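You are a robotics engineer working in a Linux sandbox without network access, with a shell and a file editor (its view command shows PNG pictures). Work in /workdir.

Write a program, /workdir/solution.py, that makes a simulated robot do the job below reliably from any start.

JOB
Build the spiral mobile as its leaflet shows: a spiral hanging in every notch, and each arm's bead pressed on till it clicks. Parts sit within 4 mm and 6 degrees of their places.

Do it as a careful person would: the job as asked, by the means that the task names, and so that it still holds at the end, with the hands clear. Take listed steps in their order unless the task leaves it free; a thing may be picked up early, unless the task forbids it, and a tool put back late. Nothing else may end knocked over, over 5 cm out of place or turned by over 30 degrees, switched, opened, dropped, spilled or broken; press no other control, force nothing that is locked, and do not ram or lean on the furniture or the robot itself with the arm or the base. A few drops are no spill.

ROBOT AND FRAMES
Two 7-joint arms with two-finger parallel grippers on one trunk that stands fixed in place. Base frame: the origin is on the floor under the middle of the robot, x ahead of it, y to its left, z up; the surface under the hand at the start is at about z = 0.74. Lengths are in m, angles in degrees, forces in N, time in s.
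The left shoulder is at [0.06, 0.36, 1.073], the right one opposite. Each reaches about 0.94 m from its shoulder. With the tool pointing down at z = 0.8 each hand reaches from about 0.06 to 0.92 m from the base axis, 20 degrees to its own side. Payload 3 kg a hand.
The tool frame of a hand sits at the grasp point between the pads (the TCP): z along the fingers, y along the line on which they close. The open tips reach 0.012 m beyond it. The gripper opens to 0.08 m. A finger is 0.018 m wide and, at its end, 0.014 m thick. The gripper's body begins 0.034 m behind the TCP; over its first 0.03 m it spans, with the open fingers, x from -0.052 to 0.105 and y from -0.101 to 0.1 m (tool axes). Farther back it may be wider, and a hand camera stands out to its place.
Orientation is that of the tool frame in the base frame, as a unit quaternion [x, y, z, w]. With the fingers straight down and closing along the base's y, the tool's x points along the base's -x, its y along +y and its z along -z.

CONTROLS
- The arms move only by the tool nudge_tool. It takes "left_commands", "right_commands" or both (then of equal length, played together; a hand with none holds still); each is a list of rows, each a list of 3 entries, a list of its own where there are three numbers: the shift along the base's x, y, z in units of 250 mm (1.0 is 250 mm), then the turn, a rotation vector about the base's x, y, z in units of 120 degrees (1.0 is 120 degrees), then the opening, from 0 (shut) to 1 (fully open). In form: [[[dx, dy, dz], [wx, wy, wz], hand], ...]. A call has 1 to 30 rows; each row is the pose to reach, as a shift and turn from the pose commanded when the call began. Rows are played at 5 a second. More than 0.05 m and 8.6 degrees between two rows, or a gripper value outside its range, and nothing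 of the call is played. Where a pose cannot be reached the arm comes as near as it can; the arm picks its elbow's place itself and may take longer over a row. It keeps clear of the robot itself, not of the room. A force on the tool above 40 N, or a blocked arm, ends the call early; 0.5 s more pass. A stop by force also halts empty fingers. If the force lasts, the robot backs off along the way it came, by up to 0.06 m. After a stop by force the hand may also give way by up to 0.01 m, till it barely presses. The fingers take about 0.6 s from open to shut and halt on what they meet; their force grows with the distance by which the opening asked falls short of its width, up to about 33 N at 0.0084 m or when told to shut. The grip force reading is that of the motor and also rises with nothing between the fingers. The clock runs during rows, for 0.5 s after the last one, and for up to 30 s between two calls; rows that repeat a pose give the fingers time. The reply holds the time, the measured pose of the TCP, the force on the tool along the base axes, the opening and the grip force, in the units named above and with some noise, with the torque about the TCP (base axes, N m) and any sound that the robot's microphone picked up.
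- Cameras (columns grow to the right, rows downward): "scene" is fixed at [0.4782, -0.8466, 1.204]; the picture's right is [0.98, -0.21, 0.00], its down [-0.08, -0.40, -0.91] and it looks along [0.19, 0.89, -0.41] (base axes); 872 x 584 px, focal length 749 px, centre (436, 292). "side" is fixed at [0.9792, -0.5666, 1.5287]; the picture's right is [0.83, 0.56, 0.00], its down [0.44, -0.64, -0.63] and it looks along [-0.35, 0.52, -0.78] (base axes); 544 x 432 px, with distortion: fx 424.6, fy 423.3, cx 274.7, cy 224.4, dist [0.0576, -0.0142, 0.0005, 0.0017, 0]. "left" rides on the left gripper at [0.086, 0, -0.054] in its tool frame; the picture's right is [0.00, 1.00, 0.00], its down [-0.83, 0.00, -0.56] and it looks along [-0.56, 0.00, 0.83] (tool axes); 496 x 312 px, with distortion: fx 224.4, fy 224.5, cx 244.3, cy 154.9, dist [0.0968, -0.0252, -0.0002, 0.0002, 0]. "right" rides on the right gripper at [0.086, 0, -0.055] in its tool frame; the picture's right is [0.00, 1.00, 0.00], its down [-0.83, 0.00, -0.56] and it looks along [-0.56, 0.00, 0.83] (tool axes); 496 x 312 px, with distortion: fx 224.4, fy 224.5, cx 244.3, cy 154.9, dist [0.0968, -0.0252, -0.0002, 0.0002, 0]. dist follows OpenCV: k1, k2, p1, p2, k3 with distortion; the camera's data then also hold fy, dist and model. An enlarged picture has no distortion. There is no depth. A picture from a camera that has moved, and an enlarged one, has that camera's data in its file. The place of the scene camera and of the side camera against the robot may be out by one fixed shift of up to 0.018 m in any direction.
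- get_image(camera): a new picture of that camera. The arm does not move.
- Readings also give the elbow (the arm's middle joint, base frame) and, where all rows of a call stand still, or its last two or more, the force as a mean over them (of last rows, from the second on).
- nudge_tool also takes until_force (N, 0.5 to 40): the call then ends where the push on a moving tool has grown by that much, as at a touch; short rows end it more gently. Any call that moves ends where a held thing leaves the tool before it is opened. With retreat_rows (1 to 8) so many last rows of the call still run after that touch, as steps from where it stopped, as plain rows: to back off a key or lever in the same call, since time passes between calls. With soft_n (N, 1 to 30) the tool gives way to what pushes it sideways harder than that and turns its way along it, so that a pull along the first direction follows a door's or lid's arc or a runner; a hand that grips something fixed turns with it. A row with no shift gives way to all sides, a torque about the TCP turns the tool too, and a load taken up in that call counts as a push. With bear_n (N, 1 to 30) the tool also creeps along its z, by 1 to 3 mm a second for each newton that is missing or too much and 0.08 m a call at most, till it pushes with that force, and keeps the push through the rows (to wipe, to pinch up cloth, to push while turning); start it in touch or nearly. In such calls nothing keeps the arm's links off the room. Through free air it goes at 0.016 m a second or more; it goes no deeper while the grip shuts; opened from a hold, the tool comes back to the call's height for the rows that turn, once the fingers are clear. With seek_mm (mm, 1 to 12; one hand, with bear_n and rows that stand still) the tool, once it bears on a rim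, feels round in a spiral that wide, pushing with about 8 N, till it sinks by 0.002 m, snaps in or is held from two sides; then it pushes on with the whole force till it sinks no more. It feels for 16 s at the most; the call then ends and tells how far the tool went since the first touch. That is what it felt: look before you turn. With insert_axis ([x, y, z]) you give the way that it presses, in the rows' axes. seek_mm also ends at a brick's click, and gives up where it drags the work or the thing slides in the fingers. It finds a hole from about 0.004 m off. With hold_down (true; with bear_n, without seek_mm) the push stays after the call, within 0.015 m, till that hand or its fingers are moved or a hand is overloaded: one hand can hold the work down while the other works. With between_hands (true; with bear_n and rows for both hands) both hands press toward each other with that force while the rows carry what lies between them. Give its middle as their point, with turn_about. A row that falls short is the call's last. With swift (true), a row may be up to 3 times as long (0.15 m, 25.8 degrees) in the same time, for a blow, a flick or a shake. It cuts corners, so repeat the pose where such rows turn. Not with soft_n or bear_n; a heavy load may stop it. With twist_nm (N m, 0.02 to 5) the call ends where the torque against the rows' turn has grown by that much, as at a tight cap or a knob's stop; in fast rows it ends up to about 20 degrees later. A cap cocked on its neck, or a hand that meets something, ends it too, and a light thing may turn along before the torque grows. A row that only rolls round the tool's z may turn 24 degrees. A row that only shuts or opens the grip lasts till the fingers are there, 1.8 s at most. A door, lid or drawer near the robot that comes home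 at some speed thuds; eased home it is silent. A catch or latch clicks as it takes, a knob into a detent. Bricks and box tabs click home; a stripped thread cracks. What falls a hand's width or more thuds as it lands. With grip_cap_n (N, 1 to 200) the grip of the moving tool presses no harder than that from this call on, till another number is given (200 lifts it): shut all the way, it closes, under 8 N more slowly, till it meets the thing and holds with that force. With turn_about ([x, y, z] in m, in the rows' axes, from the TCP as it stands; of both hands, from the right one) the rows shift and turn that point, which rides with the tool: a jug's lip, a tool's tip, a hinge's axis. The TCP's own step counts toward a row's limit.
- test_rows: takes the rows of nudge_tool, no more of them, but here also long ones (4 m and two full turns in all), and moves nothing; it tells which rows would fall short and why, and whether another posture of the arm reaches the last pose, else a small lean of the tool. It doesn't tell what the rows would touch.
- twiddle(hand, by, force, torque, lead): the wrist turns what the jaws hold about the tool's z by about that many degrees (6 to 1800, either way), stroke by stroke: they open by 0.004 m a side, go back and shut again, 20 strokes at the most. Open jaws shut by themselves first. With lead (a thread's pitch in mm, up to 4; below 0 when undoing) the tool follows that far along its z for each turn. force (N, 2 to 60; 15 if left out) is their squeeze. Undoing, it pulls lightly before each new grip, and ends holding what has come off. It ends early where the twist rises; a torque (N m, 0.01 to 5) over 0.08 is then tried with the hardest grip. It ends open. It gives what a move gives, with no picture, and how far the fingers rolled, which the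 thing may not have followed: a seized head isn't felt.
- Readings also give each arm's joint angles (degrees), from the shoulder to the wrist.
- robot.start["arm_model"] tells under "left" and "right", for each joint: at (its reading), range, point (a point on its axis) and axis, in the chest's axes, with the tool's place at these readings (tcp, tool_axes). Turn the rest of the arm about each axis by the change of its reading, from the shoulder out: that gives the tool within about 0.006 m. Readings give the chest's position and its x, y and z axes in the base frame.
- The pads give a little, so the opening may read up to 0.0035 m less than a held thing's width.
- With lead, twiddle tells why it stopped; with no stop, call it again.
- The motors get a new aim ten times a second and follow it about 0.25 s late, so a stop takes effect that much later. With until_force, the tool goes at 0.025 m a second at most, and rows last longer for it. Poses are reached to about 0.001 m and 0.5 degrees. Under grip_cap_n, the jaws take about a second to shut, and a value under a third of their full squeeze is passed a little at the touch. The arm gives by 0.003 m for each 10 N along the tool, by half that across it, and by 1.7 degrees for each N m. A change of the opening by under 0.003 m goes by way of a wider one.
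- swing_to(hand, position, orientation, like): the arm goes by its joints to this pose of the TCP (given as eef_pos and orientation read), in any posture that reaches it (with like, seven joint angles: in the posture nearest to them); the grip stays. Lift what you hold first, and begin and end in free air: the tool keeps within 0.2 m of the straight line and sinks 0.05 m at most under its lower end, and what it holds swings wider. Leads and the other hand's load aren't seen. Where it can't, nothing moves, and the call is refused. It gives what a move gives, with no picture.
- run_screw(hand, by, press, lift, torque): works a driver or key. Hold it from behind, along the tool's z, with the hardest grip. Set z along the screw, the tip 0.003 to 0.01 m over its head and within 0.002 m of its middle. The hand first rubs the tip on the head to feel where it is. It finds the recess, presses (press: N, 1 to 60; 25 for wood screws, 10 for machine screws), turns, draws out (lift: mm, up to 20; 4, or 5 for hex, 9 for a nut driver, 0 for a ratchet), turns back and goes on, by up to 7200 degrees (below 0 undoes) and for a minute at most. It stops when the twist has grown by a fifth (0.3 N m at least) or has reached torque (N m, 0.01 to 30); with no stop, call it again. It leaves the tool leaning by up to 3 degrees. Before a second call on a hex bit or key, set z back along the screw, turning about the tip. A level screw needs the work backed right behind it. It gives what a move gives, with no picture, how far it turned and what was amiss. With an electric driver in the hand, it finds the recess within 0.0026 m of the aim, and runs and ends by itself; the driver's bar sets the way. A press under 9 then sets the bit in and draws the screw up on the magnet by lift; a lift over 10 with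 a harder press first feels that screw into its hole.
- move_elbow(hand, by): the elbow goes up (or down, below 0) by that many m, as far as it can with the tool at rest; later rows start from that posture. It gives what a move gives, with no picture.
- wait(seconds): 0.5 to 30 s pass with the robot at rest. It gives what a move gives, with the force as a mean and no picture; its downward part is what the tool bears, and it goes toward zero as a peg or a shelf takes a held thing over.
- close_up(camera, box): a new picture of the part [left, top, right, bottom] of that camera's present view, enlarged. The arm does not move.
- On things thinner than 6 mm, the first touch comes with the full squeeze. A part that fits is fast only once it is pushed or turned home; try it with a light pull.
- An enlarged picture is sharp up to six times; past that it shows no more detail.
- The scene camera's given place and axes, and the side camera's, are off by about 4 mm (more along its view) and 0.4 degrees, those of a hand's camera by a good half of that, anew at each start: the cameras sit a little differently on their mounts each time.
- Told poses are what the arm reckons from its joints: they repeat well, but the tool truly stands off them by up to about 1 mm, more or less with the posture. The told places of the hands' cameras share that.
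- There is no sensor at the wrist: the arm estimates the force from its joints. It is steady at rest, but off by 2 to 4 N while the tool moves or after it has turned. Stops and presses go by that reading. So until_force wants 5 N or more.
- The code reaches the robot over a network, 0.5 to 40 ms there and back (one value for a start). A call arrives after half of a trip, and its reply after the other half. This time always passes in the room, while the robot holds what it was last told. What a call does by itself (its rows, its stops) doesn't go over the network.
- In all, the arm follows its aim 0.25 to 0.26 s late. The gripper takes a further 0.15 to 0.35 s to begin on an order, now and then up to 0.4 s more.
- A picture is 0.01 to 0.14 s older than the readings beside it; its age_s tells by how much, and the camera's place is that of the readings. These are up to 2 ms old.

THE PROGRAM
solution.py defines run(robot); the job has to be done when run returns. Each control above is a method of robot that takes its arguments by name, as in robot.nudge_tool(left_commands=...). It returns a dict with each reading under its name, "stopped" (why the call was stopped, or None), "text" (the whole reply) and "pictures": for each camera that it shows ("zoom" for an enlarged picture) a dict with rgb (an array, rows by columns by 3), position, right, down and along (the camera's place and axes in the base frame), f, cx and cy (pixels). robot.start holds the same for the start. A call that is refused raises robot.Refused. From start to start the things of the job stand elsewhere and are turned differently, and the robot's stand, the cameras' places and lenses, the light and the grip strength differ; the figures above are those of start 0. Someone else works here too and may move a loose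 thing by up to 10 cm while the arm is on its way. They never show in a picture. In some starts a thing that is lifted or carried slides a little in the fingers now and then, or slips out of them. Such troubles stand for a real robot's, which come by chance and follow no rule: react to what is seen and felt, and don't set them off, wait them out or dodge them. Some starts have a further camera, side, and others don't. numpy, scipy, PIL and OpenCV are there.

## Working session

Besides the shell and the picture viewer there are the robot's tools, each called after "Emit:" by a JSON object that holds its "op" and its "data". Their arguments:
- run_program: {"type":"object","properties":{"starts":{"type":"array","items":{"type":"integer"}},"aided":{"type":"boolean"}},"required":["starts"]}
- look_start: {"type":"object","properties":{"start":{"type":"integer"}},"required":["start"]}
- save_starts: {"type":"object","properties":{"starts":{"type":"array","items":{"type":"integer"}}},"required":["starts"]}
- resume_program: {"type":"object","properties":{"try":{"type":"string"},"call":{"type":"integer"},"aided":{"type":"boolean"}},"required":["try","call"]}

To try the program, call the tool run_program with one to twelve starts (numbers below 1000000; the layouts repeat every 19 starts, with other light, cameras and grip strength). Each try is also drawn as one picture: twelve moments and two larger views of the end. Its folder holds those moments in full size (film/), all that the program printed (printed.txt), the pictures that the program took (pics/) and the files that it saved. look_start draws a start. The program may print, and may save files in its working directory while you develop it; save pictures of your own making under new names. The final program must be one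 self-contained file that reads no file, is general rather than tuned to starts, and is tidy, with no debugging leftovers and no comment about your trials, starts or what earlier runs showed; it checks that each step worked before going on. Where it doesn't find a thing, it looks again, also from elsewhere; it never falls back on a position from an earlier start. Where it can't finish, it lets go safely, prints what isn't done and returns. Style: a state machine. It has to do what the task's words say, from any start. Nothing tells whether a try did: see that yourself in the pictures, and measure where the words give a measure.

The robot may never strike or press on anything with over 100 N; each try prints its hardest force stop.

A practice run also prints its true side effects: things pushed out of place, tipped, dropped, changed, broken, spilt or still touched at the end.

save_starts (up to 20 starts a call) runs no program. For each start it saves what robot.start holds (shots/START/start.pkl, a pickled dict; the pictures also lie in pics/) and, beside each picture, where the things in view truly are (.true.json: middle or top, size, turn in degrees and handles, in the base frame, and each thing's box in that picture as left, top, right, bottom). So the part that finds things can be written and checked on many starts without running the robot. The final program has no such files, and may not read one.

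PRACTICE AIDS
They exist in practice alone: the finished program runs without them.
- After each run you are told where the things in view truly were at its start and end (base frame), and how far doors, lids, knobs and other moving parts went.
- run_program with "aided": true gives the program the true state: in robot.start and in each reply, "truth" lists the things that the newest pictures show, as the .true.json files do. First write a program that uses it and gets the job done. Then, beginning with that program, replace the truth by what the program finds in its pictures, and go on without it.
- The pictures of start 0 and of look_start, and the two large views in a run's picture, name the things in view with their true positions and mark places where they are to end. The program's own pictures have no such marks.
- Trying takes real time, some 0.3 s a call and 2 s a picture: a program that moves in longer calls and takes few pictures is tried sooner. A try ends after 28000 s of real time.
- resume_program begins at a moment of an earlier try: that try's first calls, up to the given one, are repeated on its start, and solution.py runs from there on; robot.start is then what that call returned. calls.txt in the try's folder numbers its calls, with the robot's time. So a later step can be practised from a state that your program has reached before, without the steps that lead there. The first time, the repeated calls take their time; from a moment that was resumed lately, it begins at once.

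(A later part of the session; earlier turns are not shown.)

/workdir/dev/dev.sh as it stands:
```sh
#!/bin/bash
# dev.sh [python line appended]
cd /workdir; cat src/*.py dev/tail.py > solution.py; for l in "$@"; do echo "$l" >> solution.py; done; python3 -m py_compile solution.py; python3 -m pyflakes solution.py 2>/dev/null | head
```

```bash
cd /workdir; dev/dev.sh; cat src/a_head.py src/b_fit.py src/c_shapes.py src/d_find.py
```

```text
"""Builds the spiral mobile.

The foot is used as a turntable: the right hand turns it by the hub, so that every arm is worked on
while it points at the robot. All places come from the hand cameras, which are first calibrated on
the robot's own finger pads.
"""
from collections import Counter, namedtuple
from contextlib import contextmanager, suppress
from enum import Enum
from itertools import chain as chained, islice, product

import cv2
import numpy as np
from scipy import ndimage
from scipy.spatial import distance
from scipy.spatial.transform import Rotation

X, Y, Z = np.eye(3)
HANDS = ("left", "right")
SIDE = {"left": 1, "right": -1}

TABLE = 0.74

# Sizes of the parts (m).
FOOT_R, FOOT_H = 0.07, 0.03
SOCKET, SOCKET_DEPTH = 0.0184, 0.024
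POST = np.array([0.018, 0.018, 0.178])
HUB = np.array([0.056, 0.056, 0.044])
HUB_DEPTH, BORE_UP, BORE_R, BORE_DEPTH = 0.020, 0.008, 0.0048, 0.018
ARM_LEN, ARM_R, ARM_LIES = 0.121, 0.004, 0.020
PIN_LEN, PIN_R, NOTCH_R, NOTCH_W = 0.009, 0.002, 0.003, 0.008
NOTCH = {"outer": 0.030, "inner": 0.071}
RING_R, RING_TUBE = 0.01475, 0.00272
COIL_R, COIL_FROM, COIL_TO = 0.014, 0.030, 0.130
BEAD_R, BEAD_LIES = 0.010, 0.007

# The leaflet's outer spirals and beads, counter-clockwise from above.
COLOURS = ("green", "blue", "yellow", "purple")


# ---------------------------------------------------------------- geometry

def unit(v):
    v = np.asarray(v, float)
    return v / (np.linalg.norm(v, axis=-1, keepdims=True) + 1e-12)


def norm(v):
    return float(np.linalg.norm(v))


def turn(vector):
    """Rotation matrix of a rotation vector in degrees."""
    return cv2.Rodrigues(np.radians(np.asarray(vector, float)))[0]


def turn_of(R):
    return np.degrees(Rotation.from_matrix(R).as_rotvec())


def heading(azimuth):
    return np.array([np.cos(np.radians(azimuth)), np.sin(np.radians(azimuth)), 0.0])


def azimuth_of(v):
    return float(np.degrees(np.arctan2(v[1], v[0])))


def wrap(angle, period=360):
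    return (angle + period / 2) % period - period / 2


def lean(azimuth, tilt=0.0, camera_ahead=False):
    """Tool axes with the fingers swung by tilt from straight down toward azimuth."""
    down = np.diag([1.0, -1, -1]) if camera_ahead else np.diag([-1.0, 1, -1])
    return turn(Z * azimuth) @ turn(-Y * tilt) @ down


class Pose:
    """A place and axes; a * b chains them, a(points) carries points out of a's frame."""

    def __init__(self, p=(0, 0, 0), R=None):
        self.p = np.array(p, float)
        self.R = np.eye(3) if R is None else np.array(R, float)

    def __mul__(self, other):
        return Pose(self(other.p), self.R @ other.R)

    def __call__(self, points):
        return np.asarray(points, float) @ self.R.T + self.p

    def inverse(self):
        return Pose(-self.R.T @ self.p, self.R.T)

    def shifted(self, shift):
        return Pose(self.p + shift, self.R)

    def stepped(self, x):
        """Moved by x[:3] and turned by x[3:6] degrees, both in its own axes."""
        return Pose(self(x[:3]), self.R @ turn(x[3:6]))

    def toward(self, other, share):
        return Pose(self.p + (other.p - self.p) * share, turn(turn_of(other.R @ self.R.T) * share) @ self.R)

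    @property
    def yaw(self):
        return azimuth_of(self.R[:, 0])


def flat(p, yaw=0.0):
    return Pose(p, turn(Z * yaw))


# ---------------------------------------------------------------- pictures and outline fitting

# A tint is one or two weightings of red, green and blue that rise from outside a part to inside it.
DARK = -np.ones(3) / 3
WARM = np.array([1.0, 0.0, -1.0])
DARK_WOOD = DARK + 0.5 * WARM
LIGHT_WOOD = np.r_[WARM, -0.3, 0.8, 0.0]


class View:
    """An undistorted picture with the pose of its camera (x right, y down, z ahead)."""

    def __init__(self, picture, mount=Pose(), white=np.ones(3), tool=None, opening=None):
        told = Pose(picture["position"], np.array([picture[k] for k in ("right", "down", "along")]).T)
        self.pose = told * mount
        self.f, self.centre = picture["f"], np.array([picture["cx"], picture["cy"]])
        self.rgb = (picture["rgb"] / white).astype(np.float32)
        self.smooth = cv2.GaussianBlur(self.rgb, (0, 0), 1.0)
        self.size = np.array(self.rgb.shape[1::-1])
        self.tool, self.covered = tool, np.zeros(self.rgb.shape[:2], np.uint8)
        self.screens = np.zeros((0, 4))
        if opening is not None:
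            for side in (1, -1):
                for finger in FINGER_BLOCKS:
                    pixels = np.clip(self.project(tool((finger + Y * opening / 2) * [1, side, 1])), -9000, 9000)
                    cv2.fillConvexPoly(self.covered, cv2.convexHull(pixels.astype(np.int32)), 1)

    def project(self, points):
        q = (points - self.pose.p) @ self.pose.R
        return self.centre + self.f * q[..., :2] / np.maximum(q[..., 2:], 1e-3)

    def on_level(self, pixels, height):
        """Where the rays of these pixels meet the level plane at that height."""
        q = (np.asarray(pixels, float) - self.centre) / self.f
        ray = np.concatenate([q, np.ones_like(q[..., :1])], -1) @ self.pose.R.T
        return self.pose.p + ray * (height - self.pose.p[2]) / np.minimum(ray[..., 2:], -1e-3)

    def sample(self, pixels, image=None):
        pixels = pixels.astype(np.float32)
        return cv2.remap(self.smooth if image is None else image, pixels[..., 0], pixels[..., 1],
                         cv2.INTER_LINEAR, borderMode=cv2.BORDER_REPLICATE)

    def shows(self, points, margin=4):
        """Which points lie in the picture and not behind the camera's own fingers."""
        pixels = self.project(points)
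        inside = np.all((pixels > margin) & (pixels < self.size - 1 - margin), -1)
        at = np.clip(pixels, 0, self.size - 1).astype(int)
        return inside & (self.covered[at[..., 1], at[..., 0]] == 0)


def screened(points, eye, screens):
    """Which points have one of these balls (rows of place and radius) between them and the eye."""
    rays, centres = np.atleast_2d(points) - eye, screens[:, :3] - eye
    along = unit(rays) @ centres.T
    aside = np.sum(centres ** 2, 1) - along ** 2
    return np.any((along > 0) & (along < np.linalg.norm(rays, axis=1)[:, None]) & (aside < screens[:, 3] ** 2), 1)


def corners(xs, ys, zs):
    return np.array([[x, y, z] for x in xs for y in ys for z in zs], float)


FINGER_BLOCKS = (corners((-0.0095, 0.0095), (0.0, 0.0145), (-0.010, 0.0125)),
                 np.vstack([corners((-0.010, 0.010), (0.007, 0.0155), (-0.008,)),
                            corners((-0.013, 0.013), (0.007, 0.028), (-0.036,))]))


def edge(points, along, inward, tint, seen=True):
    """Outline points as rows: place, direction, way to the inside, what marks the inside, whether seen."""
    rows = np.empty((len(points), 16))
    rows[:, :3], rows[:, 3:6], rows[:, 6:9], rows[:, 9:15], rows[:, 15] = points, along, inward, np.resize(tint, 6), seen
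    return rows


def spaced(a, b, count):
    return np.asarray(a, float) + np.outer((np.arange(count) + 0.5) / count, np.subtract(b, a))


def line_edge(a, b, inward, tint, count, seen=True):
    return edge(spaced(a, b, count), unit(np.subtract(b, a)), inward, tint, seen)


def circle(centre, u, v, radius, angles):
    """Points of a circle in the plane of u and v, with their tangents and outward directions."""
    c, s = np.cos(np.radians(angles))[:, None], np.sin(np.radians(angles))[:, None]
    return centre + radius * (c * u + s * v), c * v - s * u, c * u + s * v


def tube_edge(points, along, radius, eye, tint):
    side = unit(np.cross(along, points - eye))
    return np.vstack([edge(points + s * radius * side, along, -s * side, tint) for s in (1, -1)])


def box_edge(half, eye, tint, rounded, pitch=0.004, trim=0.003):
    """The silhouette of a box about the origin, whose edges along x, y and z are rounded by these radii."""
    rows = []
    for k in range(3):
        i, j = (k + 1) % 3, (k + 2) % 3
        for a in (1, -1):
            for b in (1, -1):
                mid, end = np.zeros(3), np.eye(3)[k] * (half[k] - trim)
                mid[i], mid[j] = a * (half[i] - rounded[k]), b * (half[j] - rounded[k])
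                out = unit(np.cross(end, eye - mid))
                out *= np.sign(out @ mid)
                seen = (a * eye[i] > half[i]) != (b * eye[j] > half[j])
                mid += out * rounded[k]
                rows.append(line_edge(mid - end, mid + end, -out, tint, max(8, int(2 * half[k] / pitch)), seen))
    return np.vstack(rows)


def placed(outline, pose, pivot):
    """Turns the outline of a part in its own frame into one that rides on a six-number step of the pivot."""
    riding = pivot.inverse() * pose

    def moved(x, view):
        at = pivot.stepped(x) * riding
        rows = outline(at.inverse()(view.pose.p))
        rows[:, :3], rows[:, 3:6], rows[:, 6:9] = at(rows[:, :3]), rows[:, 3:6] @ at.R.T, rows[:, 6:9] @ at.R.T
        return rows
    return moved


def probe(outline, x, sigma, view, hidden):
    """Pixels and inward normals of the seen outline, and how each unknown moves it along them."""
    rows = outline(x, view)
    keep = (rows[:, 15] > 0) & view.shows(rows[:, :3])
    keep &= ~screened(rows[:, :3], view.pose.p, view.screens if hidden is None else np.vstack([view.screens, hidden]))
    rows = rows[keep]
    pixels = view.project(rows[:, :3])
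    along = unit(view.project(rows[:, :3] + 1e-4 * rows[:, 3:6]) - pixels)
    normal = along[:, ::-1] * [1, -1]
    normal *= np.sign(np.sum(normal * (view.project(rows[:, :3] + 1e-4 * rows[:, 6:9]) - pixels), 1))[:, None]
    slope = np.zeros((len(rows), len(x)))
    for k in np.flatnonzero(sigma):
        nudged = view.project(outline(x + np.eye(len(x))[k] * sigma[k] * 0.01, view)[keep, :3])
        slope[:, k] = np.sum((nudged - pixels) * normal, 1) * 100
    return pixels, normal, rows[:, 9:15].reshape(-1, 2, 3), slope


def edge_profiles(view, pixels, normal, tint, width):
    """How strongly the inside's tint sets in at each step along the normals."""
    steps = np.arange(-width - 1, width + 2)[None, :, None]
    along = normal[:, None, ::-1] * [1, -1]
    colour = sum(view.sample(pixels[:, None] + steps * normal[:, None] + k * along) for k in (-1.5, 0, 1.5)) / 3
    rise = (colour[:, 2:] - colour[:, :-2]) @ tint.transpose(0, 2, 1)
    return rise.max(2) / (colour.mean((1, 2))[:, None] + 10)


def coarse_step(strength, slope, offset, reach, random):
    """The step of the unknowns that lays most outline points on edges, by annealed sampling."""
    score = np.maximum(strength, 0)
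    score = score / (score + 0.06)
    width, rows = score.shape[1] // 2, np.arange(len(score))
    typical = np.median(np.linalg.norm(slope, axis=1))
    elite, spread = np.zeros((1, slope.shape[1])), 1.3 * reach
    while True:
        blur = max(1.0, 0.22 * spread * typical)
        soft = ndimage.gaussian_filter1d(ndimage.maximum_filter1d(score, 2 * int(blur) + 1, axis=1), blur, axis=1)
        tries = elite[random.integers(len(elite), size=1500)] + spread * random.standard_normal((1500, slope.shape[1]))
        tries = np.vstack([tries, elite])
        at = np.clip(np.rint(tries @ slope.T).astype(int) + width, 0, 2 * width)
        merit = soft[rows, at].mean(1) - 0.004 * np.sum((tries + offset) ** 2, 1)
        elite = tries[np.argsort(-merit)[:25]]
        if spread * typical < 1.0:
            return elite[0]
        spread *= 0.55


def fit(outline, sigma, views, hidden=None, search=(1.0, 0.25)):
    """Lays an outline on the edges in the views. Gives the unknowns and the share of points that found an edge."""
    sigma = np.asarray(sigma, float)
    z, support, random = np.zeros(len(sigma)), 0.0, np.random.default_rng(0)
    for reach in (*search, 0, 0, 0):
        probes = [(v, probe(outline, z * sigma, sigma, v, hidden)) for v in views]
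        probes = [(v, p) for v, p in probes if len(p[0])]
        if sum(len(p[0]) for _, p in probes) < 12:
            return z * sigma, 0.0
        slope = np.vstack([p[3] for _, p in probes])
        width = int(np.clip(3 * reach * np.linalg.norm(slope, axis=1).max(), 4, 120))
        strength = np.vstack([edge_profiles(v, *p[:3], width) for v, p in probes])
        if reach:
            z += coarse_step(strength, slope, z, reach, random) * (sigma > 0)
            continue
        rows = np.arange(len(slope))
        peak = np.argmax((strength * np.exp(-np.arange(-width, width + 1) ** 2 / 32))[:, 1:-1], 1) + 1
        before, top, after = (strength[rows, peak + k] for k in (-1, 0, 1))
        gap = peak - width + np.clip(0.5 * (before - after) / np.minimum(before - 2 * top + after, -1e-6), -1, 1)
        trust = np.clip(top / 0.05, 0, 1) ** 2 * (top >= np.maximum(before, after))
        step = np.zeros(len(z))
        for _ in range(6):
            weight = trust / (1 + (gap - slope @ step) ** 2) ** 2 / 4
            step = np.linalg.solve(slope.T * weight @ slope + np.eye(len(z)), slope.T @ (weight * gap) - z)
        z += step
        support = float(np.mean((trust > 0.3) & (np.abs(gap - slope @ step) < 1.5)))
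    return z * sigma, support


def fit_pose(outline, guess, shift, angle, views, hidden=None, pivot=None):
    """The pose of a part, from a guess that is good to these shifts (m) and angles in its own or the pivot's axes."""
    pivot = pivot or guess
    sigma = np.r_[np.broadcast_to(shift, 3), np.broadcast_to(angle, 3)]
    x, support = fit(placed(outline, guess, pivot), sigma, views, hidden)
    return pivot.stepped(x) * pivot.inverse() * guess, support


# ---------------------------------------------------------------- outlines of the parts
# Each takes the camera's place in the part's own frame. The frames:
#   foot: at the socket's mouth, z up            post: in the middle, z along it
#   hub: in the middle, z up                     arm: at the pin's tip, x to the blunt end
#   spiral: in the ring, x away from the coil    bead: in the middle, z away from its hole
#   leaflet: middle of its lower edge, x into the card's back, y along that edge

TINTS = {"orange": (0.9, -0.25, -0.65), "yellow": (0.55, 0.45, -1.0), "green": (-0.5, 1.0, -0.5),
         "blue": (-0.9, -0.1, 1.0), "purple": (0.3, -1.0, 0.7)}
CARD_HALF, CARD_HIGH, CARD_UP = 0.21, 0.315, np.array([0.5, 0.0, 0.866])
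PAD_LINES = np.array([[[8.83, 9.79, -4.3], [8.73, 9.84, 7.2], [0, -1, 0]],
                      [[8.30, 8.40, -5.3], [-7.50, 8.37, -5.38], [0, -1, 0]],
                      [[-8.58, 1.50, -5.05], [-8.65, 7.50, -5.18], [1, 0, 0]],
                      [[7.44, 1.50, 11.27], [7.58, 8.00, 11.36], [-1, 0, -1]],
                      [[-8.97, 0.36, -4.3], [-8.97, 0.29, 0.7], [0, 1, 0]]]) / 1000


def pad_outline(x, view):
    """The edges of the dark finger pads, as a camera sees them that sits off its told place by x."""
    at = view.pose * Pose().stepped(x).inverse() * view.pose.inverse() * view.tool
    rows = []
    for mirror in ([1, 1, 1], [1, -1, 1]):
        for a, b, inward in PAD_LINES:
            rows.append(line_edge(at((a + Y * 0.04) * mirror), at((b + Y * 0.04) * mirror),
< truncated lines 343-365 >
...(0.001, 0.001, 0.003))]
    for face in (heading(90 * k) for k in bores):
        points, along, out = circle(face * HUB[0] / 2 + Z * BORE_UP, np.cross(Z, face), Z, BORE_R, np.arange(0, 360, 10))
        rows.append(edge(points, along, -out, DARK - 0.5 * WARM, unit(eye - face * HUB[0] / 2) @ face > 0.4))
    return np.vstack(rows)


def arm_outline(eye, upto=ARM_LEN):
    """The sides of an arm's wood, the borders of its dark notches and its end at the pin."""
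    up = unit(eye * [0, 1, 1])
    side = np.cross(X, up)
    borders = [n + s * NOTCH_W / 2 for n in NOTCH.values() for s in (-1, 1)]
    rows = []
    for a, b, count in zip([PIN_LEN - 0.001] + borders[1::2], borders[::2] + [upto], (8, 12, 12)):
        rows.append(tube_edge(spaced(X * (a + 0.002), X * (b - 0.002), count), X, ARM_R, eye, LIGHT_WOOD))
    for x, into in zip(borders, (X, -X, X, -X)):
        points, along, _ = circle(X * x, up, side, NOTCH_R, np.linspace(-45, 45, 9))
        shoulder = circle(X * x - into * 0.002, up, side, ARM_R, np.linspace(-35, 35, 9))[0]
        grazing = into @ unit(X * x - eye) > 0.89
        rows.append(edge(shoulder if grazing else points, along, into, DARK))
    for first in (35, -65):
        points, along, _ = circle(X * PIN_LEN, up * np.sign(eye[0] - PIN_LEN), side, ARM_R, first + np.linspace(0, 30, 4))
        rows.append(edge(points, along, X, LIGHT_WOOD))
    return np.vstack(rows)


def ring_outline(eye):
    points, along, _ = circle(np.zeros(3), X, Y, RING_R, np.arange(-150, 151, 7.5))
    return tube_edge(points, along, RING_TUBE, eye, LIGHT_WOOD)


def bead_outline(eye, colour, radius=BEAD_R):
    far = norm(eye)
    u = unit(np.cross(eye, [0.3, 0.5, 0.1]))
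    points, along, out = circle(eye * (radius / far) ** 2, u, unit(np.cross(eye, u)),
                                radius * np.sqrt(1 - (radius / far) ** 2), np.arange(0, 360, 5))
    tint = np.r_[np.array(TINTS[colour]) + DARK, 1.5 * DARK]
    return edge(points, along, -out, tint, points[:, 2] > -BEAD_LIES + 0.001)


def fit_bead(bead, shift, views, pivot=None):
    """The like of fit_pose for a bead, whose shaded rim makes it seem larger or smaller from camera to camera."""
    pivot = pivot or bead.pose

    def outline(x, view):
        return placed(lambda eye: bead_outline(eye, bead.colour, BEAD_R + x[6]), bead.pose, pivot)(x[:6], view)
    x, support = fit(outline, [*shift, 0, 0, 0, 0.0003], views)
    return bead.pose.shifted(pivot.R @ x[:3]), support


def leaflet_outline(eye):
    """The lines of the leaflet's printed grid."""
    rows = [line_edge(Y * y + CARD_UP * 0.012, Y * y + CARD_UP * 0.19, Y, DARK, 20) for y in (-0.201, -0.067, 0.067, 0.201)]
    rows += [line_edge(CARD_UP * up - Y * 0.2, CARD_UP * up + Y * 0.2, CARD_UP, DARK, 30) for up in (0.011, 0.098, 0.186)]
    return np.vstack(rows)


# ---------------------------------------------------------------- finding things in a picture

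HUES = {"orange": (10, 38, 0.85), "yellow": (45, 70, 0.75), "green": (90, 150, 0.3),
        "blue": (-170, -130, 0.55), "purple": (-110, -55, 0.35)}


class Thing:
    def __init__(self, kind, pose, colour=None, merit=1.0):
        self.kind, self.pose, self.colour, self.merit = kind, pose, colour, merit

    def at(self, pose):
        return Thing(self.kind, pose, self.colour, self.merit)

    def outline(self, eye):
        if self.kind == "bead":
            return bead_outline(eye, self.colour)
        return {"post": post_outline, "hub": hub_outline, "arm": arm_outline, "spiral": ring_outline}[self.kind](eye)

    def fitted(self, shift, angle, views, pivot=None):
        """Its pose in these views, and the share of its outline that was found."""
        if self.kind == "bead":
            return fit_bead(self, shift, views, pivot)
        return fit_pose(self.outline, self.pose, shift, angle, views, None, pivot)

    @property
    def name(self):
        return f"{self.colour} {self.kind}" if self.colour else self.kind

    @property
    def middle(self):
        return self.pose(X * {"arm": ARM_LEN / 2, "spiral": -0.0565}.get(self.kind, 0.0))


def table_colour(view):
    """The commonest near-grey colour of the table under the camera."""
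    grid = corners(np.arange(0.45, 0.8, 0.005), view.pose.p[1] * 0.6 + np.arange(-0.2, 0.2, 0.005), (TABLE,))
    colours = view.sample(view.project(grid[view.shows(grid)])[None])[0] + 1
    chroma, centre = np.log(colours / colours.mean(1, keepdims=True)), np.zeros(3)
    for width in (0.25, 0.15, 0.08, 0.05, 0.03):
        off = np.linalg.norm(chroma - centre, axis=1)
        near = off <= max(width, np.percentile(off, 10))
        centre = np.median(chroma[near], 0)
    return np.exp(centre) * np.percentile(colours[near].mean(1), 60)


class Classes:
    """Masks of the parts' colours in a view whose table is balanced to a grey of 128."""

    def __init__(self, view):
        self.view = view
        rgb = cv2.GaussianBlur(view.rgb, (0, 0), 0.7) + 2
        r, g, b = np.log(rgb).transpose(2, 0, 1)
        a, c = r - (g + b) / 2, 0.866 * (g - b)
        hue, self.chroma, self.value = np.degrees(np.arctan2(c, a)), np.hypot(a, c), rgb.max(2) / 128
        self.open = view.covered == 0
        self.colour = {name: (hue > lo) & (hue < hi) & (self.chroma > least) & self.open
                       for name, (lo, hi, least) in HUES.items()}
        wood = (hue > 15) & (hue < 52) & (self.chroma > 0.22) & (self.chroma < 0.85) & self.open
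        lighter = (hue - 35) / 8 + (self.value - 0.78) / 0.15
        self.light, self.dark = wood & (lighter > 0), wood & (lighter <= 0)
        self.grey = (self.chroma < 0.2) & self.open
        self.rim = cv2.dilate(np.pad(~self.open[1:-1, 1:-1], 1, constant_values=True).astype(np.uint8), np.ones((3, 3))) > 0

    def share(self, mask, points):
        """The share of the seen ones among these points that lie in the mask."""
        seen = points[self.view.shows(points, 1)]
        at = np.rint(self.view.project(seen)).astype(int)
        return float(mask[at[:, 1], at[:, 0]].mean()) if len(seen) else 0.0

    def blobs(self, mask, height, close=0, thin=0):
        """Each whole patch of the mask, laid on the level plane: middle, long direction, length, width, area."""
        mask = mask.astype(np.uint8)
        for size, operation in ((close, cv2.MORPH_CLOSE), (thin, cv2.MORPH_OPEN)):
            if size:
                mask = cv2.morphologyEx(mask, operation, cv2.getStructuringElement(cv2.MORPH_ELLIPSE, (size, size)))
        labels = cv2.connectedComponents(mask)[1]
        for k, box in enumerate(ndimage.find_objects(labels), 1):
            rows, columns = np.nonzero(labels[box] == k)
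            pixels = np.c_[columns + box[1].start, rows + box[0].start]
            if len(pixels) < 10 or self.rim[pixels[:, 1], pixels[:, 0]].any():
                continue
            points = self.view.on_level(pixels, height)
            cell = np.abs(np.cross(self.view.on_level(pixels + [1, 0], height) - points,
                                   self.view.on_level(pixels + [0, 1], height) - points)[:, 2])
            middle = np.average(points, 0, cell)
            spread, axes = np.linalg.eigh(np.cov((points - middle)[:, :2].T, aweights=cell))
            width, length = np.sqrt(12 * np.maximum(spread, 0))
            if norm(middle - self.view.pose.p) < 0.7:
                yield middle, np.r_[axes[:, 1], 0], length, width, cell.sum()


def around(centre, radius, count=24):
    return circle(centre, X, Y, radius, np.arange(count) * 360 / count)[0]


def find_feet(classes):
    view, top = classes.view, TABLE + FOOT_H
    size = int(view.f * 0.04 / (view.pose.p[2] - top)) | 1
    level = cv2.morphologyEx(classes.value, cv2.MORPH_CLOSE, np.ones((size, size)))
    for middle, _, length, width, _ in classes.blobs((classes.value < 0.66 * level) & classes.grey, top):
        if 0.011 < width and length < 0.028 and classes.share(classes.grey, around(middle, 0.045)) > 0.9:
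            fits = [fit_pose(socket_outline, flat(middle, yaw), (0.002, 0.002, 0), (0, 0, 12), [view]) for yaw in (0, 45)]
            pose, support = max(fits, key=lambda found: found[1])
            greys = [view.sample(view.project(around(pose.p, r, 48))[None]).mean(2)[0] for r in (0.025, 0.04, 0.058)]
            low, high = np.percentile(greys, (8, 92))
            if support > 0.7 and low > 0.72 * high and high < 135:
                yield Thing("foot", pose, merit=support)


def lying(middle, along):
    """The pose of a lying post."""
    return Pose(middle, np.c_[Z, np.cross(along, Z), along])


def find_posts(classes):
    for middle, along, length, width, area in classes.blobs(classes.dark, TABLE + POST[0] / 2, 3, 3):
        if 0.155 < length < 0.22 and 0.012 < width < 0.042 and area > 0.8 * length * width:
            pose, support = fit_pose(post_outline, lying(middle, along), (0, 0.003, 0.004), (2, 0, 0), [classes.view])
            if support > 0.5:
                yield Thing("post", pose, merit=support)


def find_standing_posts(classes):
    eye, top = classes.view.pose.p, TABLE + FOOT_H
    for middle, along, length, _, _ in classes.blobs(classes.dark, top, 3, 3):
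        base = middle - along * np.sign(along @ (middle - eye)) * length / 2
        for yaw in (0, 30, 60) if length > 0.03 else ():
            guess = flat(base + Z * (POST[2] / 2 - SOCKET_DEPTH), yaw)
            pose, support = fit_pose(standing_post_outline, guess, (0.008, 0.008, 0), (1, 1, 10), [classes.view])
            if support > 0.7:
                yield Thing("post", pose, merit=support)


def find_hubs(classes, height=TABLE + HUB[2] / 2):
    size = int(classes.view.f * 0.016 / (classes.view.pose.p[2] - height)) | 1
    sides = cv2.dilate(classes.light.astype(np.uint8), np.ones((size, size))) > 0
    for middle, _, length, width, area in classes.blobs(classes.light, height + 0.01, 3, size):
        if 0.04 < width and length < 0.125 and area > 0.8 * length * width:
            fits = [fit_pose(hub_outline, flat([*middle[:2], height], yaw), (0.007, 0.007, 0), (0, 0, 10), [classes.view])
                    for yaw in (0, 30, 60)]
            pose, support = max(fits, key=lambda found: found[1])
            if support > 0.5 and classes.share(classes.light, around(pose(Z * HUB[2] / 2), 0.02)) > 0.85:
                yield Thing("hub", pose, merit=support)


def find_arms(classes, height=TABLE + ARM_LIES):
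    view, found = classes.view, []
    offsets = np.arange(0.001, ARM_LEN + 0.012, 0.002)
    wood = (offsets > PIN_LEN) & (offsets < ARM_LEN)
    notch = np.min([np.abs(offsets - n) for n in NOTCH.values()], 0) < NOTCH_W / 2
    pattern = np.where(notch, -2.0, np.where(wood, 1.0, -1.0))
    for middle, along, length, width, _ in classes.blobs(classes.light, height):
        if not (0.022 < length < 0.13 and width < 0.016 and length > 2.2 * width):
            continue
        if any(norm(np.cross(middle - arm.pose.p, arm.pose.R[:, 0])) < 0.008 and norm(middle - arm.middle) < 0.07 for arm in found):
            continue
        guesses = [flat(middle - heading(yaw) * back, yaw) for back in np.arange(0.01, 0.112, 0.002)
                   for yaw in azimuth_of(along) + np.array([-4, 0, 4, 176, 180, 184])]
        points = np.array([guess(np.outer(offsets, X)) for guess in guesses])
        match = view.sample(view.project(points), classes.light.astype(np.float32)) @ pattern / np.sum(pattern > 0)
        if match.max() > 0.55 and view.shows(points[np.argmax(match)]).all():
            guess = guesses[np.argmax(match)]
            pose, support = fit_pose(arm_outline, guess, (0.002, 0.002, 0), (0, 0, 2), [view], None, guess * Pose(X * 0.06))
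            on_table = classes.share(classes.grey, pose(corners(np.arange(0.015, 0.09, 0.005), (-0.012, 0.012), (0,)))) > 0.6
            beside = pose(corners(np.arange(0.015, 0.11, 0.005), (-0.008, 0.008), (0,)))
            if any(classes.share(mask, beside) > 0.2 for mask in classes.colour.values()):
                continue
            if support > 0.6 and on_table == (height < TABLE + ARM_LIES):
                found.append(Thing("arm", pose, merit=support * match.max()))
    return found


def find_fallen_arms(classes):
    return find_arms(classes, TABLE + ARM_R)


def find_spirals(classes):
    for colour, mask in classes.colour.items():
        for middle, along, length, width, area in classes.blobs(mask, TABLE + COIL_R, 3):
            if not (0.085 < length < 0.145 and 0.018 < width < 0.05 and area > 0.7 * length * width):
                continue
            found = []
            for end in (along, -along):
                guess = flat(middle + end * 0.077, azimuth_of(end))
                pose, support = fit_pose(ring_outline, guess, (0.004, 0.003, 0), 0, [classes.view])
                pose = flat(pose.p, azimuth_of(pose.p - middle))
                cord = classes.share(mask, spaced(pose(-X * 0.016), pose(-X * 0.026), 8))
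                if support > 0.45 and classes.share(classes.light, around(pose.p, RING_R)) > 0.25:
                    found.append(Thing("spiral", pose, colour, support * (1 + cord) / 2))
            if found:
                yield max(found, key=lambda thing: thing.merit)


def find_beads(classes):
    for colour in COLOURS:
        for middle, _, length, width, _ in classes.blobs(classes.colour[colour], TABLE + BEAD_LIES, 3):
            if 0.011 < width < 0.025 and length < 0.036 and classes.share(classes.grey, around(middle, 0.022)) > 0.6:
                pose, support = fit_bead(Thing("bead", Pose(middle), colour), (0.002, 0.002, 0), [classes.view])
                if support > 0.4:
                    yield Thing("bead", pose, colour, support)


def find_leaflets(classes):
    """The leaflet, by its printed row of beads and then by its grid."""
    row = CARD_UP * 0.0893
    dots = {colour: [b[0] for b in classes.blobs(classes.colour[colour], TABLE + row[2]) if b[2] < 0.035]
            for colour in ("purple", "blue", "green")}
    for purple in dots["purple"]:
        for green in dots["green"]:
            if abs(norm(purple - green) - 0.081) < 0.007 and any(norm(b - (purple + 2 * green) / 3) < 0.006 for b in dots["blue"]):
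                guess = flat(purple, azimuth_of(purple - green) - 90) * Pose(-row - Y * 0.1603)
                pose, support = fit_pose(leaflet_outline, guess, (0.003, 0.003, 0), (0, 0, 2), [classes.view])
                if support > 0.2:
                    yield Thing("leaflet", pose, merit=support)


FINDERS = (find_posts, find_hubs, find_arms, find_fallen_arms, find_spirals, find_beads)


def behind_leaflet(leaflet, point, eye):
    """Whether the leaflet stands between the eye and the point."""
    a, b = leaflet.pose.inverse()([eye, point])
    normal = np.cross(CARD_UP, Y)
    if (a @ normal) * (b @ normal) > 0:
        return False
    hit = a + (b - a) * (a @ normal) / ((a - b) @ normal)
    return abs(hit[1]) < CARD_HALF + 0.005 and hit @ CARD_UP < CARD_HIGH
```

Emit:
{"op": "run_program", "data": {"starts": [3,6,9,12], "aided": true}}

```text
start 3: the program ran to its end; ended at 1544 s after 1014 calls; force stops 0; side effects: none; picture: runs/027_start3/film.png
truly, at the start (base frame, m): mobile foot middle [0.632, 0.024, 0.755], turned 100.0 degrees; mobile post middle [0.651, -0.119, 0.749], turned -111.0 degrees; mobile hub middle [0.495, -0.155, 0.762], turned 123.0 degrees; mobile arm middle [0.685, -0.224, 0.76], turned -76.0 degrees; mobile spiral middle [0.498, 0.151, 0.754], turned -82.0 degrees; mobile spiral middle [0.711, 0.299, 0.754], turned -86.0 degrees; mobile arm middle [0.693, -0.259, 0.76], turned -76.0 degrees; mobile spiral middle [0.689, 0.234, 0.754], turned -83.0 degrees; mobile spiral middle [0.493, 0.24, 0.754], turned -98.0 degrees; mobile arm middle [0.702, -0.294, 0.76], turned -76.0 degrees; mobile spiral middle [0.506, 0.315, 0.754], turned -88.0 degrees; mobile spiral middle [0.689, 0.154, 0.754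], turned -89.0 degrees; mobile arm middle [0.711, -0.329, 0.76], turned -76.0 degrees; mobile spiral middle [0.745, 0.376, 0.754], turned -74.0 degrees; mobile spiral middle [0.542, 0.405, 0.754], turned -66.0 degrees; end bead middle [0.776, -0.087, 0.749], turned -46.0 degrees
truly, at the end (base frame, m): mobile foot middle [0.67, -0.045, 0.755], turned 89.0 degrees; mobile post middle [0.67, -0.045, 0.835], turned 180.0 degrees; mobile hub middle [0.67, -0.045, 0.926], turned 90.0 degrees; mobile arm middle [0.669, -0.114, 0.931], turned -1.0 degrees; mobile spiral middle [0.669, -0.102, 0.866], turned 0.0 degrees; mobile spiral middle [0.669, -0.145, 0.864], turned 5.0 degrees; mobile arm middle [0.601, -0.046, 0.931], turned -90.0 degrees; mobile spiral middle [0.612, -0.046, 0.866], turned -91.0 degrees; mobile spiral middle [0.767, -0.044, 0.864], turned 91.0 degrees; mobile arm middle [0.669, 0.023, 0.931], turned 180.0 degrees; mobile spiral middle [0.669, 0.012, 0.866], turned -178.0 degrees; mobile spiral middle [0.669, 0.052, 0.864], turned -178.0 degrees; mobile arm middle [0.738, -0.045, 0.931], turned 90.0 degrees; mobile spiral middle [0.726, -0.045, 0.866], turned 90.0 degrees; mobile spiral middle [0.572, -0.047, 0.864], turned -89.0 degrees; end bead middle [0.669, -0.174, 0.928], turned 180.0 degrees
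Trouble with making room for the mobile: the fingers missed the purple bead.
Trouble with the arms in the hub: the arm doesn't go into the hub.
The mobile is built.

start 6: the program ran to its end; ended at 1271 s after 832 calls; force stops 0; side effects: none; picture: runs/027_start6/film.png
truly, at the start (base frame, m): mobile foot middle [0.605, 0.137, 0.755], turned -98.0 degrees; mobile post middle [0.694, -0.008, 0.749], turned -71.0 degrees; mobile hub middle [0.477, -0.209, 0.762], turned -112.0 degrees; mobile arm middle [0.658, -0.114, 0.76], turned -95.0 degrees; mobile spiral middle [0.495, 0.258, 0.754], turned -89.0 degrees; mobile spiral middle [0.737, 0.4, 0.754], turned -98.0 degrees; mobile arm middle [0.654, -0.15, 0.76], turned -95.0 degrees; mobile spiral middle [0.699, 0.336, 0.754], turned -90.0 degrees; mobile spiral middle [0.512, 0.329, 0.754], turned -85.0 degrees; mobile arm middle [0.651, -0.186, 0.76], turned -95.0 degrees; mobile spiral middle [0.56, 0.394, 0.754], turned -89.0 degrees; mobile spiral middle [0.716, 0.283, 0.754], turned -89.0 degrees; mobile arm middle [0.648, -0.222, 0.76], turned -95.0 degrees; mobile spiral middle [0.732, 0.509, 0.754], turned -99.0 degrees; mobile spiral middle [0.548, 0.469, 0.754], turned -74.0 degrees; end bead middle [0.744, 0.135, 0.749], turned -168.0 degrees
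truly, at the end (base frame, m): mobile foot middle [0.639, 0.073, 0.755], turned 89.0 degrees; mobile post middle [0.639, 0.073, 0.835], turned 0.0 degrees; mobile hub middle [0.638, 0.073, 0.926], turned 91.0 degrees; mobile arm middle [0.638, 0.144, 0.931], turned 180.0 degrees; mobile spiral middle [0.638, 0.132, 0.866], turned -178.0 degrees; mobile spiral middle [0.637, 0.174, 0.864], turned -178.0 degrees; mobile arm middle [0.709, 0.074, 0.931], turned 90.0 degrees; mobile spiral middle [0.64, 0.015, 0.866], turned 2.0 degrees; mobile spiral middle [0.538, 0.071, 0.864], turned -95.0 degrees; mobile arm middle [0.64, 0.005, 0.931], turned 1.0 degrees; mobile spiral middle [0.58, 0.072, 0.866], turned -94.0 degrees; mobile spiral middle [0.641, -0.025, 0.864], turned 2.0 degrees; mobile arm middle [0.57, 0.072, 0.931], turned -89.0 degrees; mobile spiral middle [0.698, 0.074, 0.866], turned 92.0 degrees; mobile spiral middle [0.738, 0.075, 0.864], turned 91.0 degrees; end bead middle [0.678, 0.004, 0.749], turned -31.0 degrees
Trouble with making room for the mobile: the green bead slipped out of the left hand.
Trouble with the post in the foot: the left hand was stopped on its way.
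Trouble with the beads: the green bead can't be moved.
Trouble with the beads: the green bead can't be moved.
Trouble with the beads: the green bead can't be moved.
Trouble with the beads: the green bead can't be moved.
Trouble with the beads: the green bead can't be moved.
Trouble with the beads: the green bead can't be moved.
Trouble with the beads: the green bead can't be moved.
Trouble with the beads: the green bead can't be moved.
Trouble with the beads: the green bead can't be moved.
Not done: the beads; standing the mobile upright.

start 9: the program ran to its end; ended at 1519 s after 973 calls; force stops 0; side effects: none; picture: runs/027_start9/film.png
truly, at the start (base frame, m): mobile foot middle [0.673, -0.001, 0.755], turned -78.0 degrees; mobile post middle [0.657, -0.198, 0.749], turned -90.0 degrees; mobile hub middle [0.504, -0.305, 0.762], turned 156.0 degrees; mobile arm middle [0.662, -0.242, 0.76], turned -86.0 degrees; mobile spiral middle [0.533, 0.125, 0.754], turned -85.0 degrees; mobile spiral middle [0.691, 0.249, 0.754], turned -94.0 degrees; mobile arm middle [0.665, -0.278, 0.76], turned -86.0 degrees; mobile spiral middle [0.703, 0.18, 0.754], turned -86.0 degrees; mobile spiral middle [0.518, 0.195, 0.754], turned -89.0 degrees; mobile arm middle [0.667, -0.314, 0.76], turned -86.0 degrees; mobile spiral middle [0.494, 0.255, 0.754], turned -86.0 degrees; mobile spiral middle [0.699, 0.12, 0.754], turned -90.0 degrees; mobile arm middle [0.669, -0.35, 0.76], turned -86.0 degrees; mobile spiral middle [0.687, 0.335, 0.754], turned -95.0 degrees; mobile spiral middle [0.511, 0.356, 0.754], turned -117.0 degrees; end bead middle [0.478, -0.399, 0.749], turned -167.0 degrees
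truly, at the end (base frame, m): mobile foot middle [0.649, -0.068, 0.755], turned -91.0 degrees; mobile post middle [0.649, -0.068, 0.835], turned 179.0 degrees; mobile hub middle [0.649, -0.068, 0.926], turned -179.0 degrees; mobile arm middle [0.649, -0.137, 0.931], turned 0.0 degrees; mobile spiral middle [0.649, -0.125, 0.866], turned 1.0 degrees; mobile spiral middle [0.649, -0.167, 0.864], turned 2.0 degrees; mobile arm middle [0.58, -0.07, 0.931], turned -90.0 degrees; mobile spiral middle [0.592, -0.069, 0.866], turned -93.0 degrees; mobile spiral middle [0.748, -0.066, 0.864], turned 91.0 degrees; mobile arm middle [0.648, 0.007, 0.929], turned 180.0 degrees; mobile spiral middle [0.648, -0.004, 0.864], turned 179.0 degrees; mobile spiral middle [0.647, 0.036, 0.861], turned -177.0 degrees; mobile arm middle [0.718, -0.067, 0.931], turned 91.0 degrees; mobile spiral middle [0.706, -0.067, 0.866], turned 88.0 degrees; mobile spiral middle [0.549, -0.07, 0.865], turned -72.0 degrees; end bead middle [0.65, -0.197, 0.928], turned -179.0 degrees
Trouble with making room for the mobile: the fingers missed the purple bead.
The mobile is built.

start 12: the program ran to its end; ended at 1506 s after 971 calls; force stops 0; side effects: none; picture: runs/027_start12/film.png
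truly, at the start (base frame, m): mobile foot middle [0.631, 0.058, 0.755], turned 103.0 degrees; mobile post middle [0.685, -0.077, 0.749], turned -91.0 degrees; mobile hub middle [0.604, -0.187, 0.762], turned -71.0 degrees; mobile arm middle [0.779, -0.172, 0.76], turned -126.0 degrees; mobile spiral middle [0.583, 0.196, 0.754], turned -90.0 degrees; mobile spiral middle [0.758, 0.352, 0.754], turned -92.0 degrees; mobile arm middle [0.757, -0.202, 0.76], turned -126.0 degrees; mobile spiral middle [0.751, 0.284, 0.754], turned -92.0 degrees; mobile spiral middle [0.568, 0.283, 0.754], turned -79.0 degrees; mobile arm middle [0.736, -0.231, 0.76], turned -126.0 degrees; mobile spiral middle [0.567, 0.363, 0.754], turned -93.0 degrees; mobile spiral middle [0.757, 0.198, 0.754], turned -96.0 degrees; mobile arm middle [0.715, -0.26, 0.76], turned -126.0 degrees; mobile spiral middle [0.815, 0.423, 0.754], turned -84.0 degrees; mobile spiral middle [0.601, 0.462, 0.754], turned -95.0 degrees; end bead middle [0.518, 0.083, 0.749], turned -107.0 degrees
truly, at the end (base frame, m): mobile foot middle [0.697, 0.003, 0.755], turned 88.0 degrees; mobile post middle [0.697, 0.003, 0.835], turned 178.0 degrees; mobile hub middle [0.697, 0.004, 0.926], turned -91.0 degrees; mobile arm middle [0.696, -0.065, 0.931], turned 0.0 degrees; mobile spiral middle [0.696, -0.054, 0.866], turned -1.0 degrees; mobile spiral middle [0.697, -0.094, 0.864], turned 0.0 degrees; mobile arm middle [0.628, 0.006, 0.931], turned -93.0 degrees; mobile spiral middle [0.64, 0.006, 0.866], turned -93.0 degrees; mobile spiral middle [0.795, 0.004, 0.864], turned 90.0 degrees; mobile arm middle [0.697, 0.072, 0.931], turned 179.0 degrees; mobile spiral middle [0.697, 0.062, 0.866], turned 179.0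 degrees; mobile spiral middle [0.697, 0.101, 0.864], turned -179.0 degrees; mobile arm middle [0.765, 0.004, 0.931], turned 90.0 degrees; mobile spiral middle [0.754, 0.004, 0.866], turned 91.0 degrees; mobile spiral middle [0.6, 0.007, 0.864], turned -93.0 degrees; end bead middle [0.697, -0.125, 0.928], turned 175.0 degrees
Trouble with the beads: the green bead slipped out of the left hand.
Trouble with the beads: the purple bead slipped out of the left hand.
The mobile is built.
```

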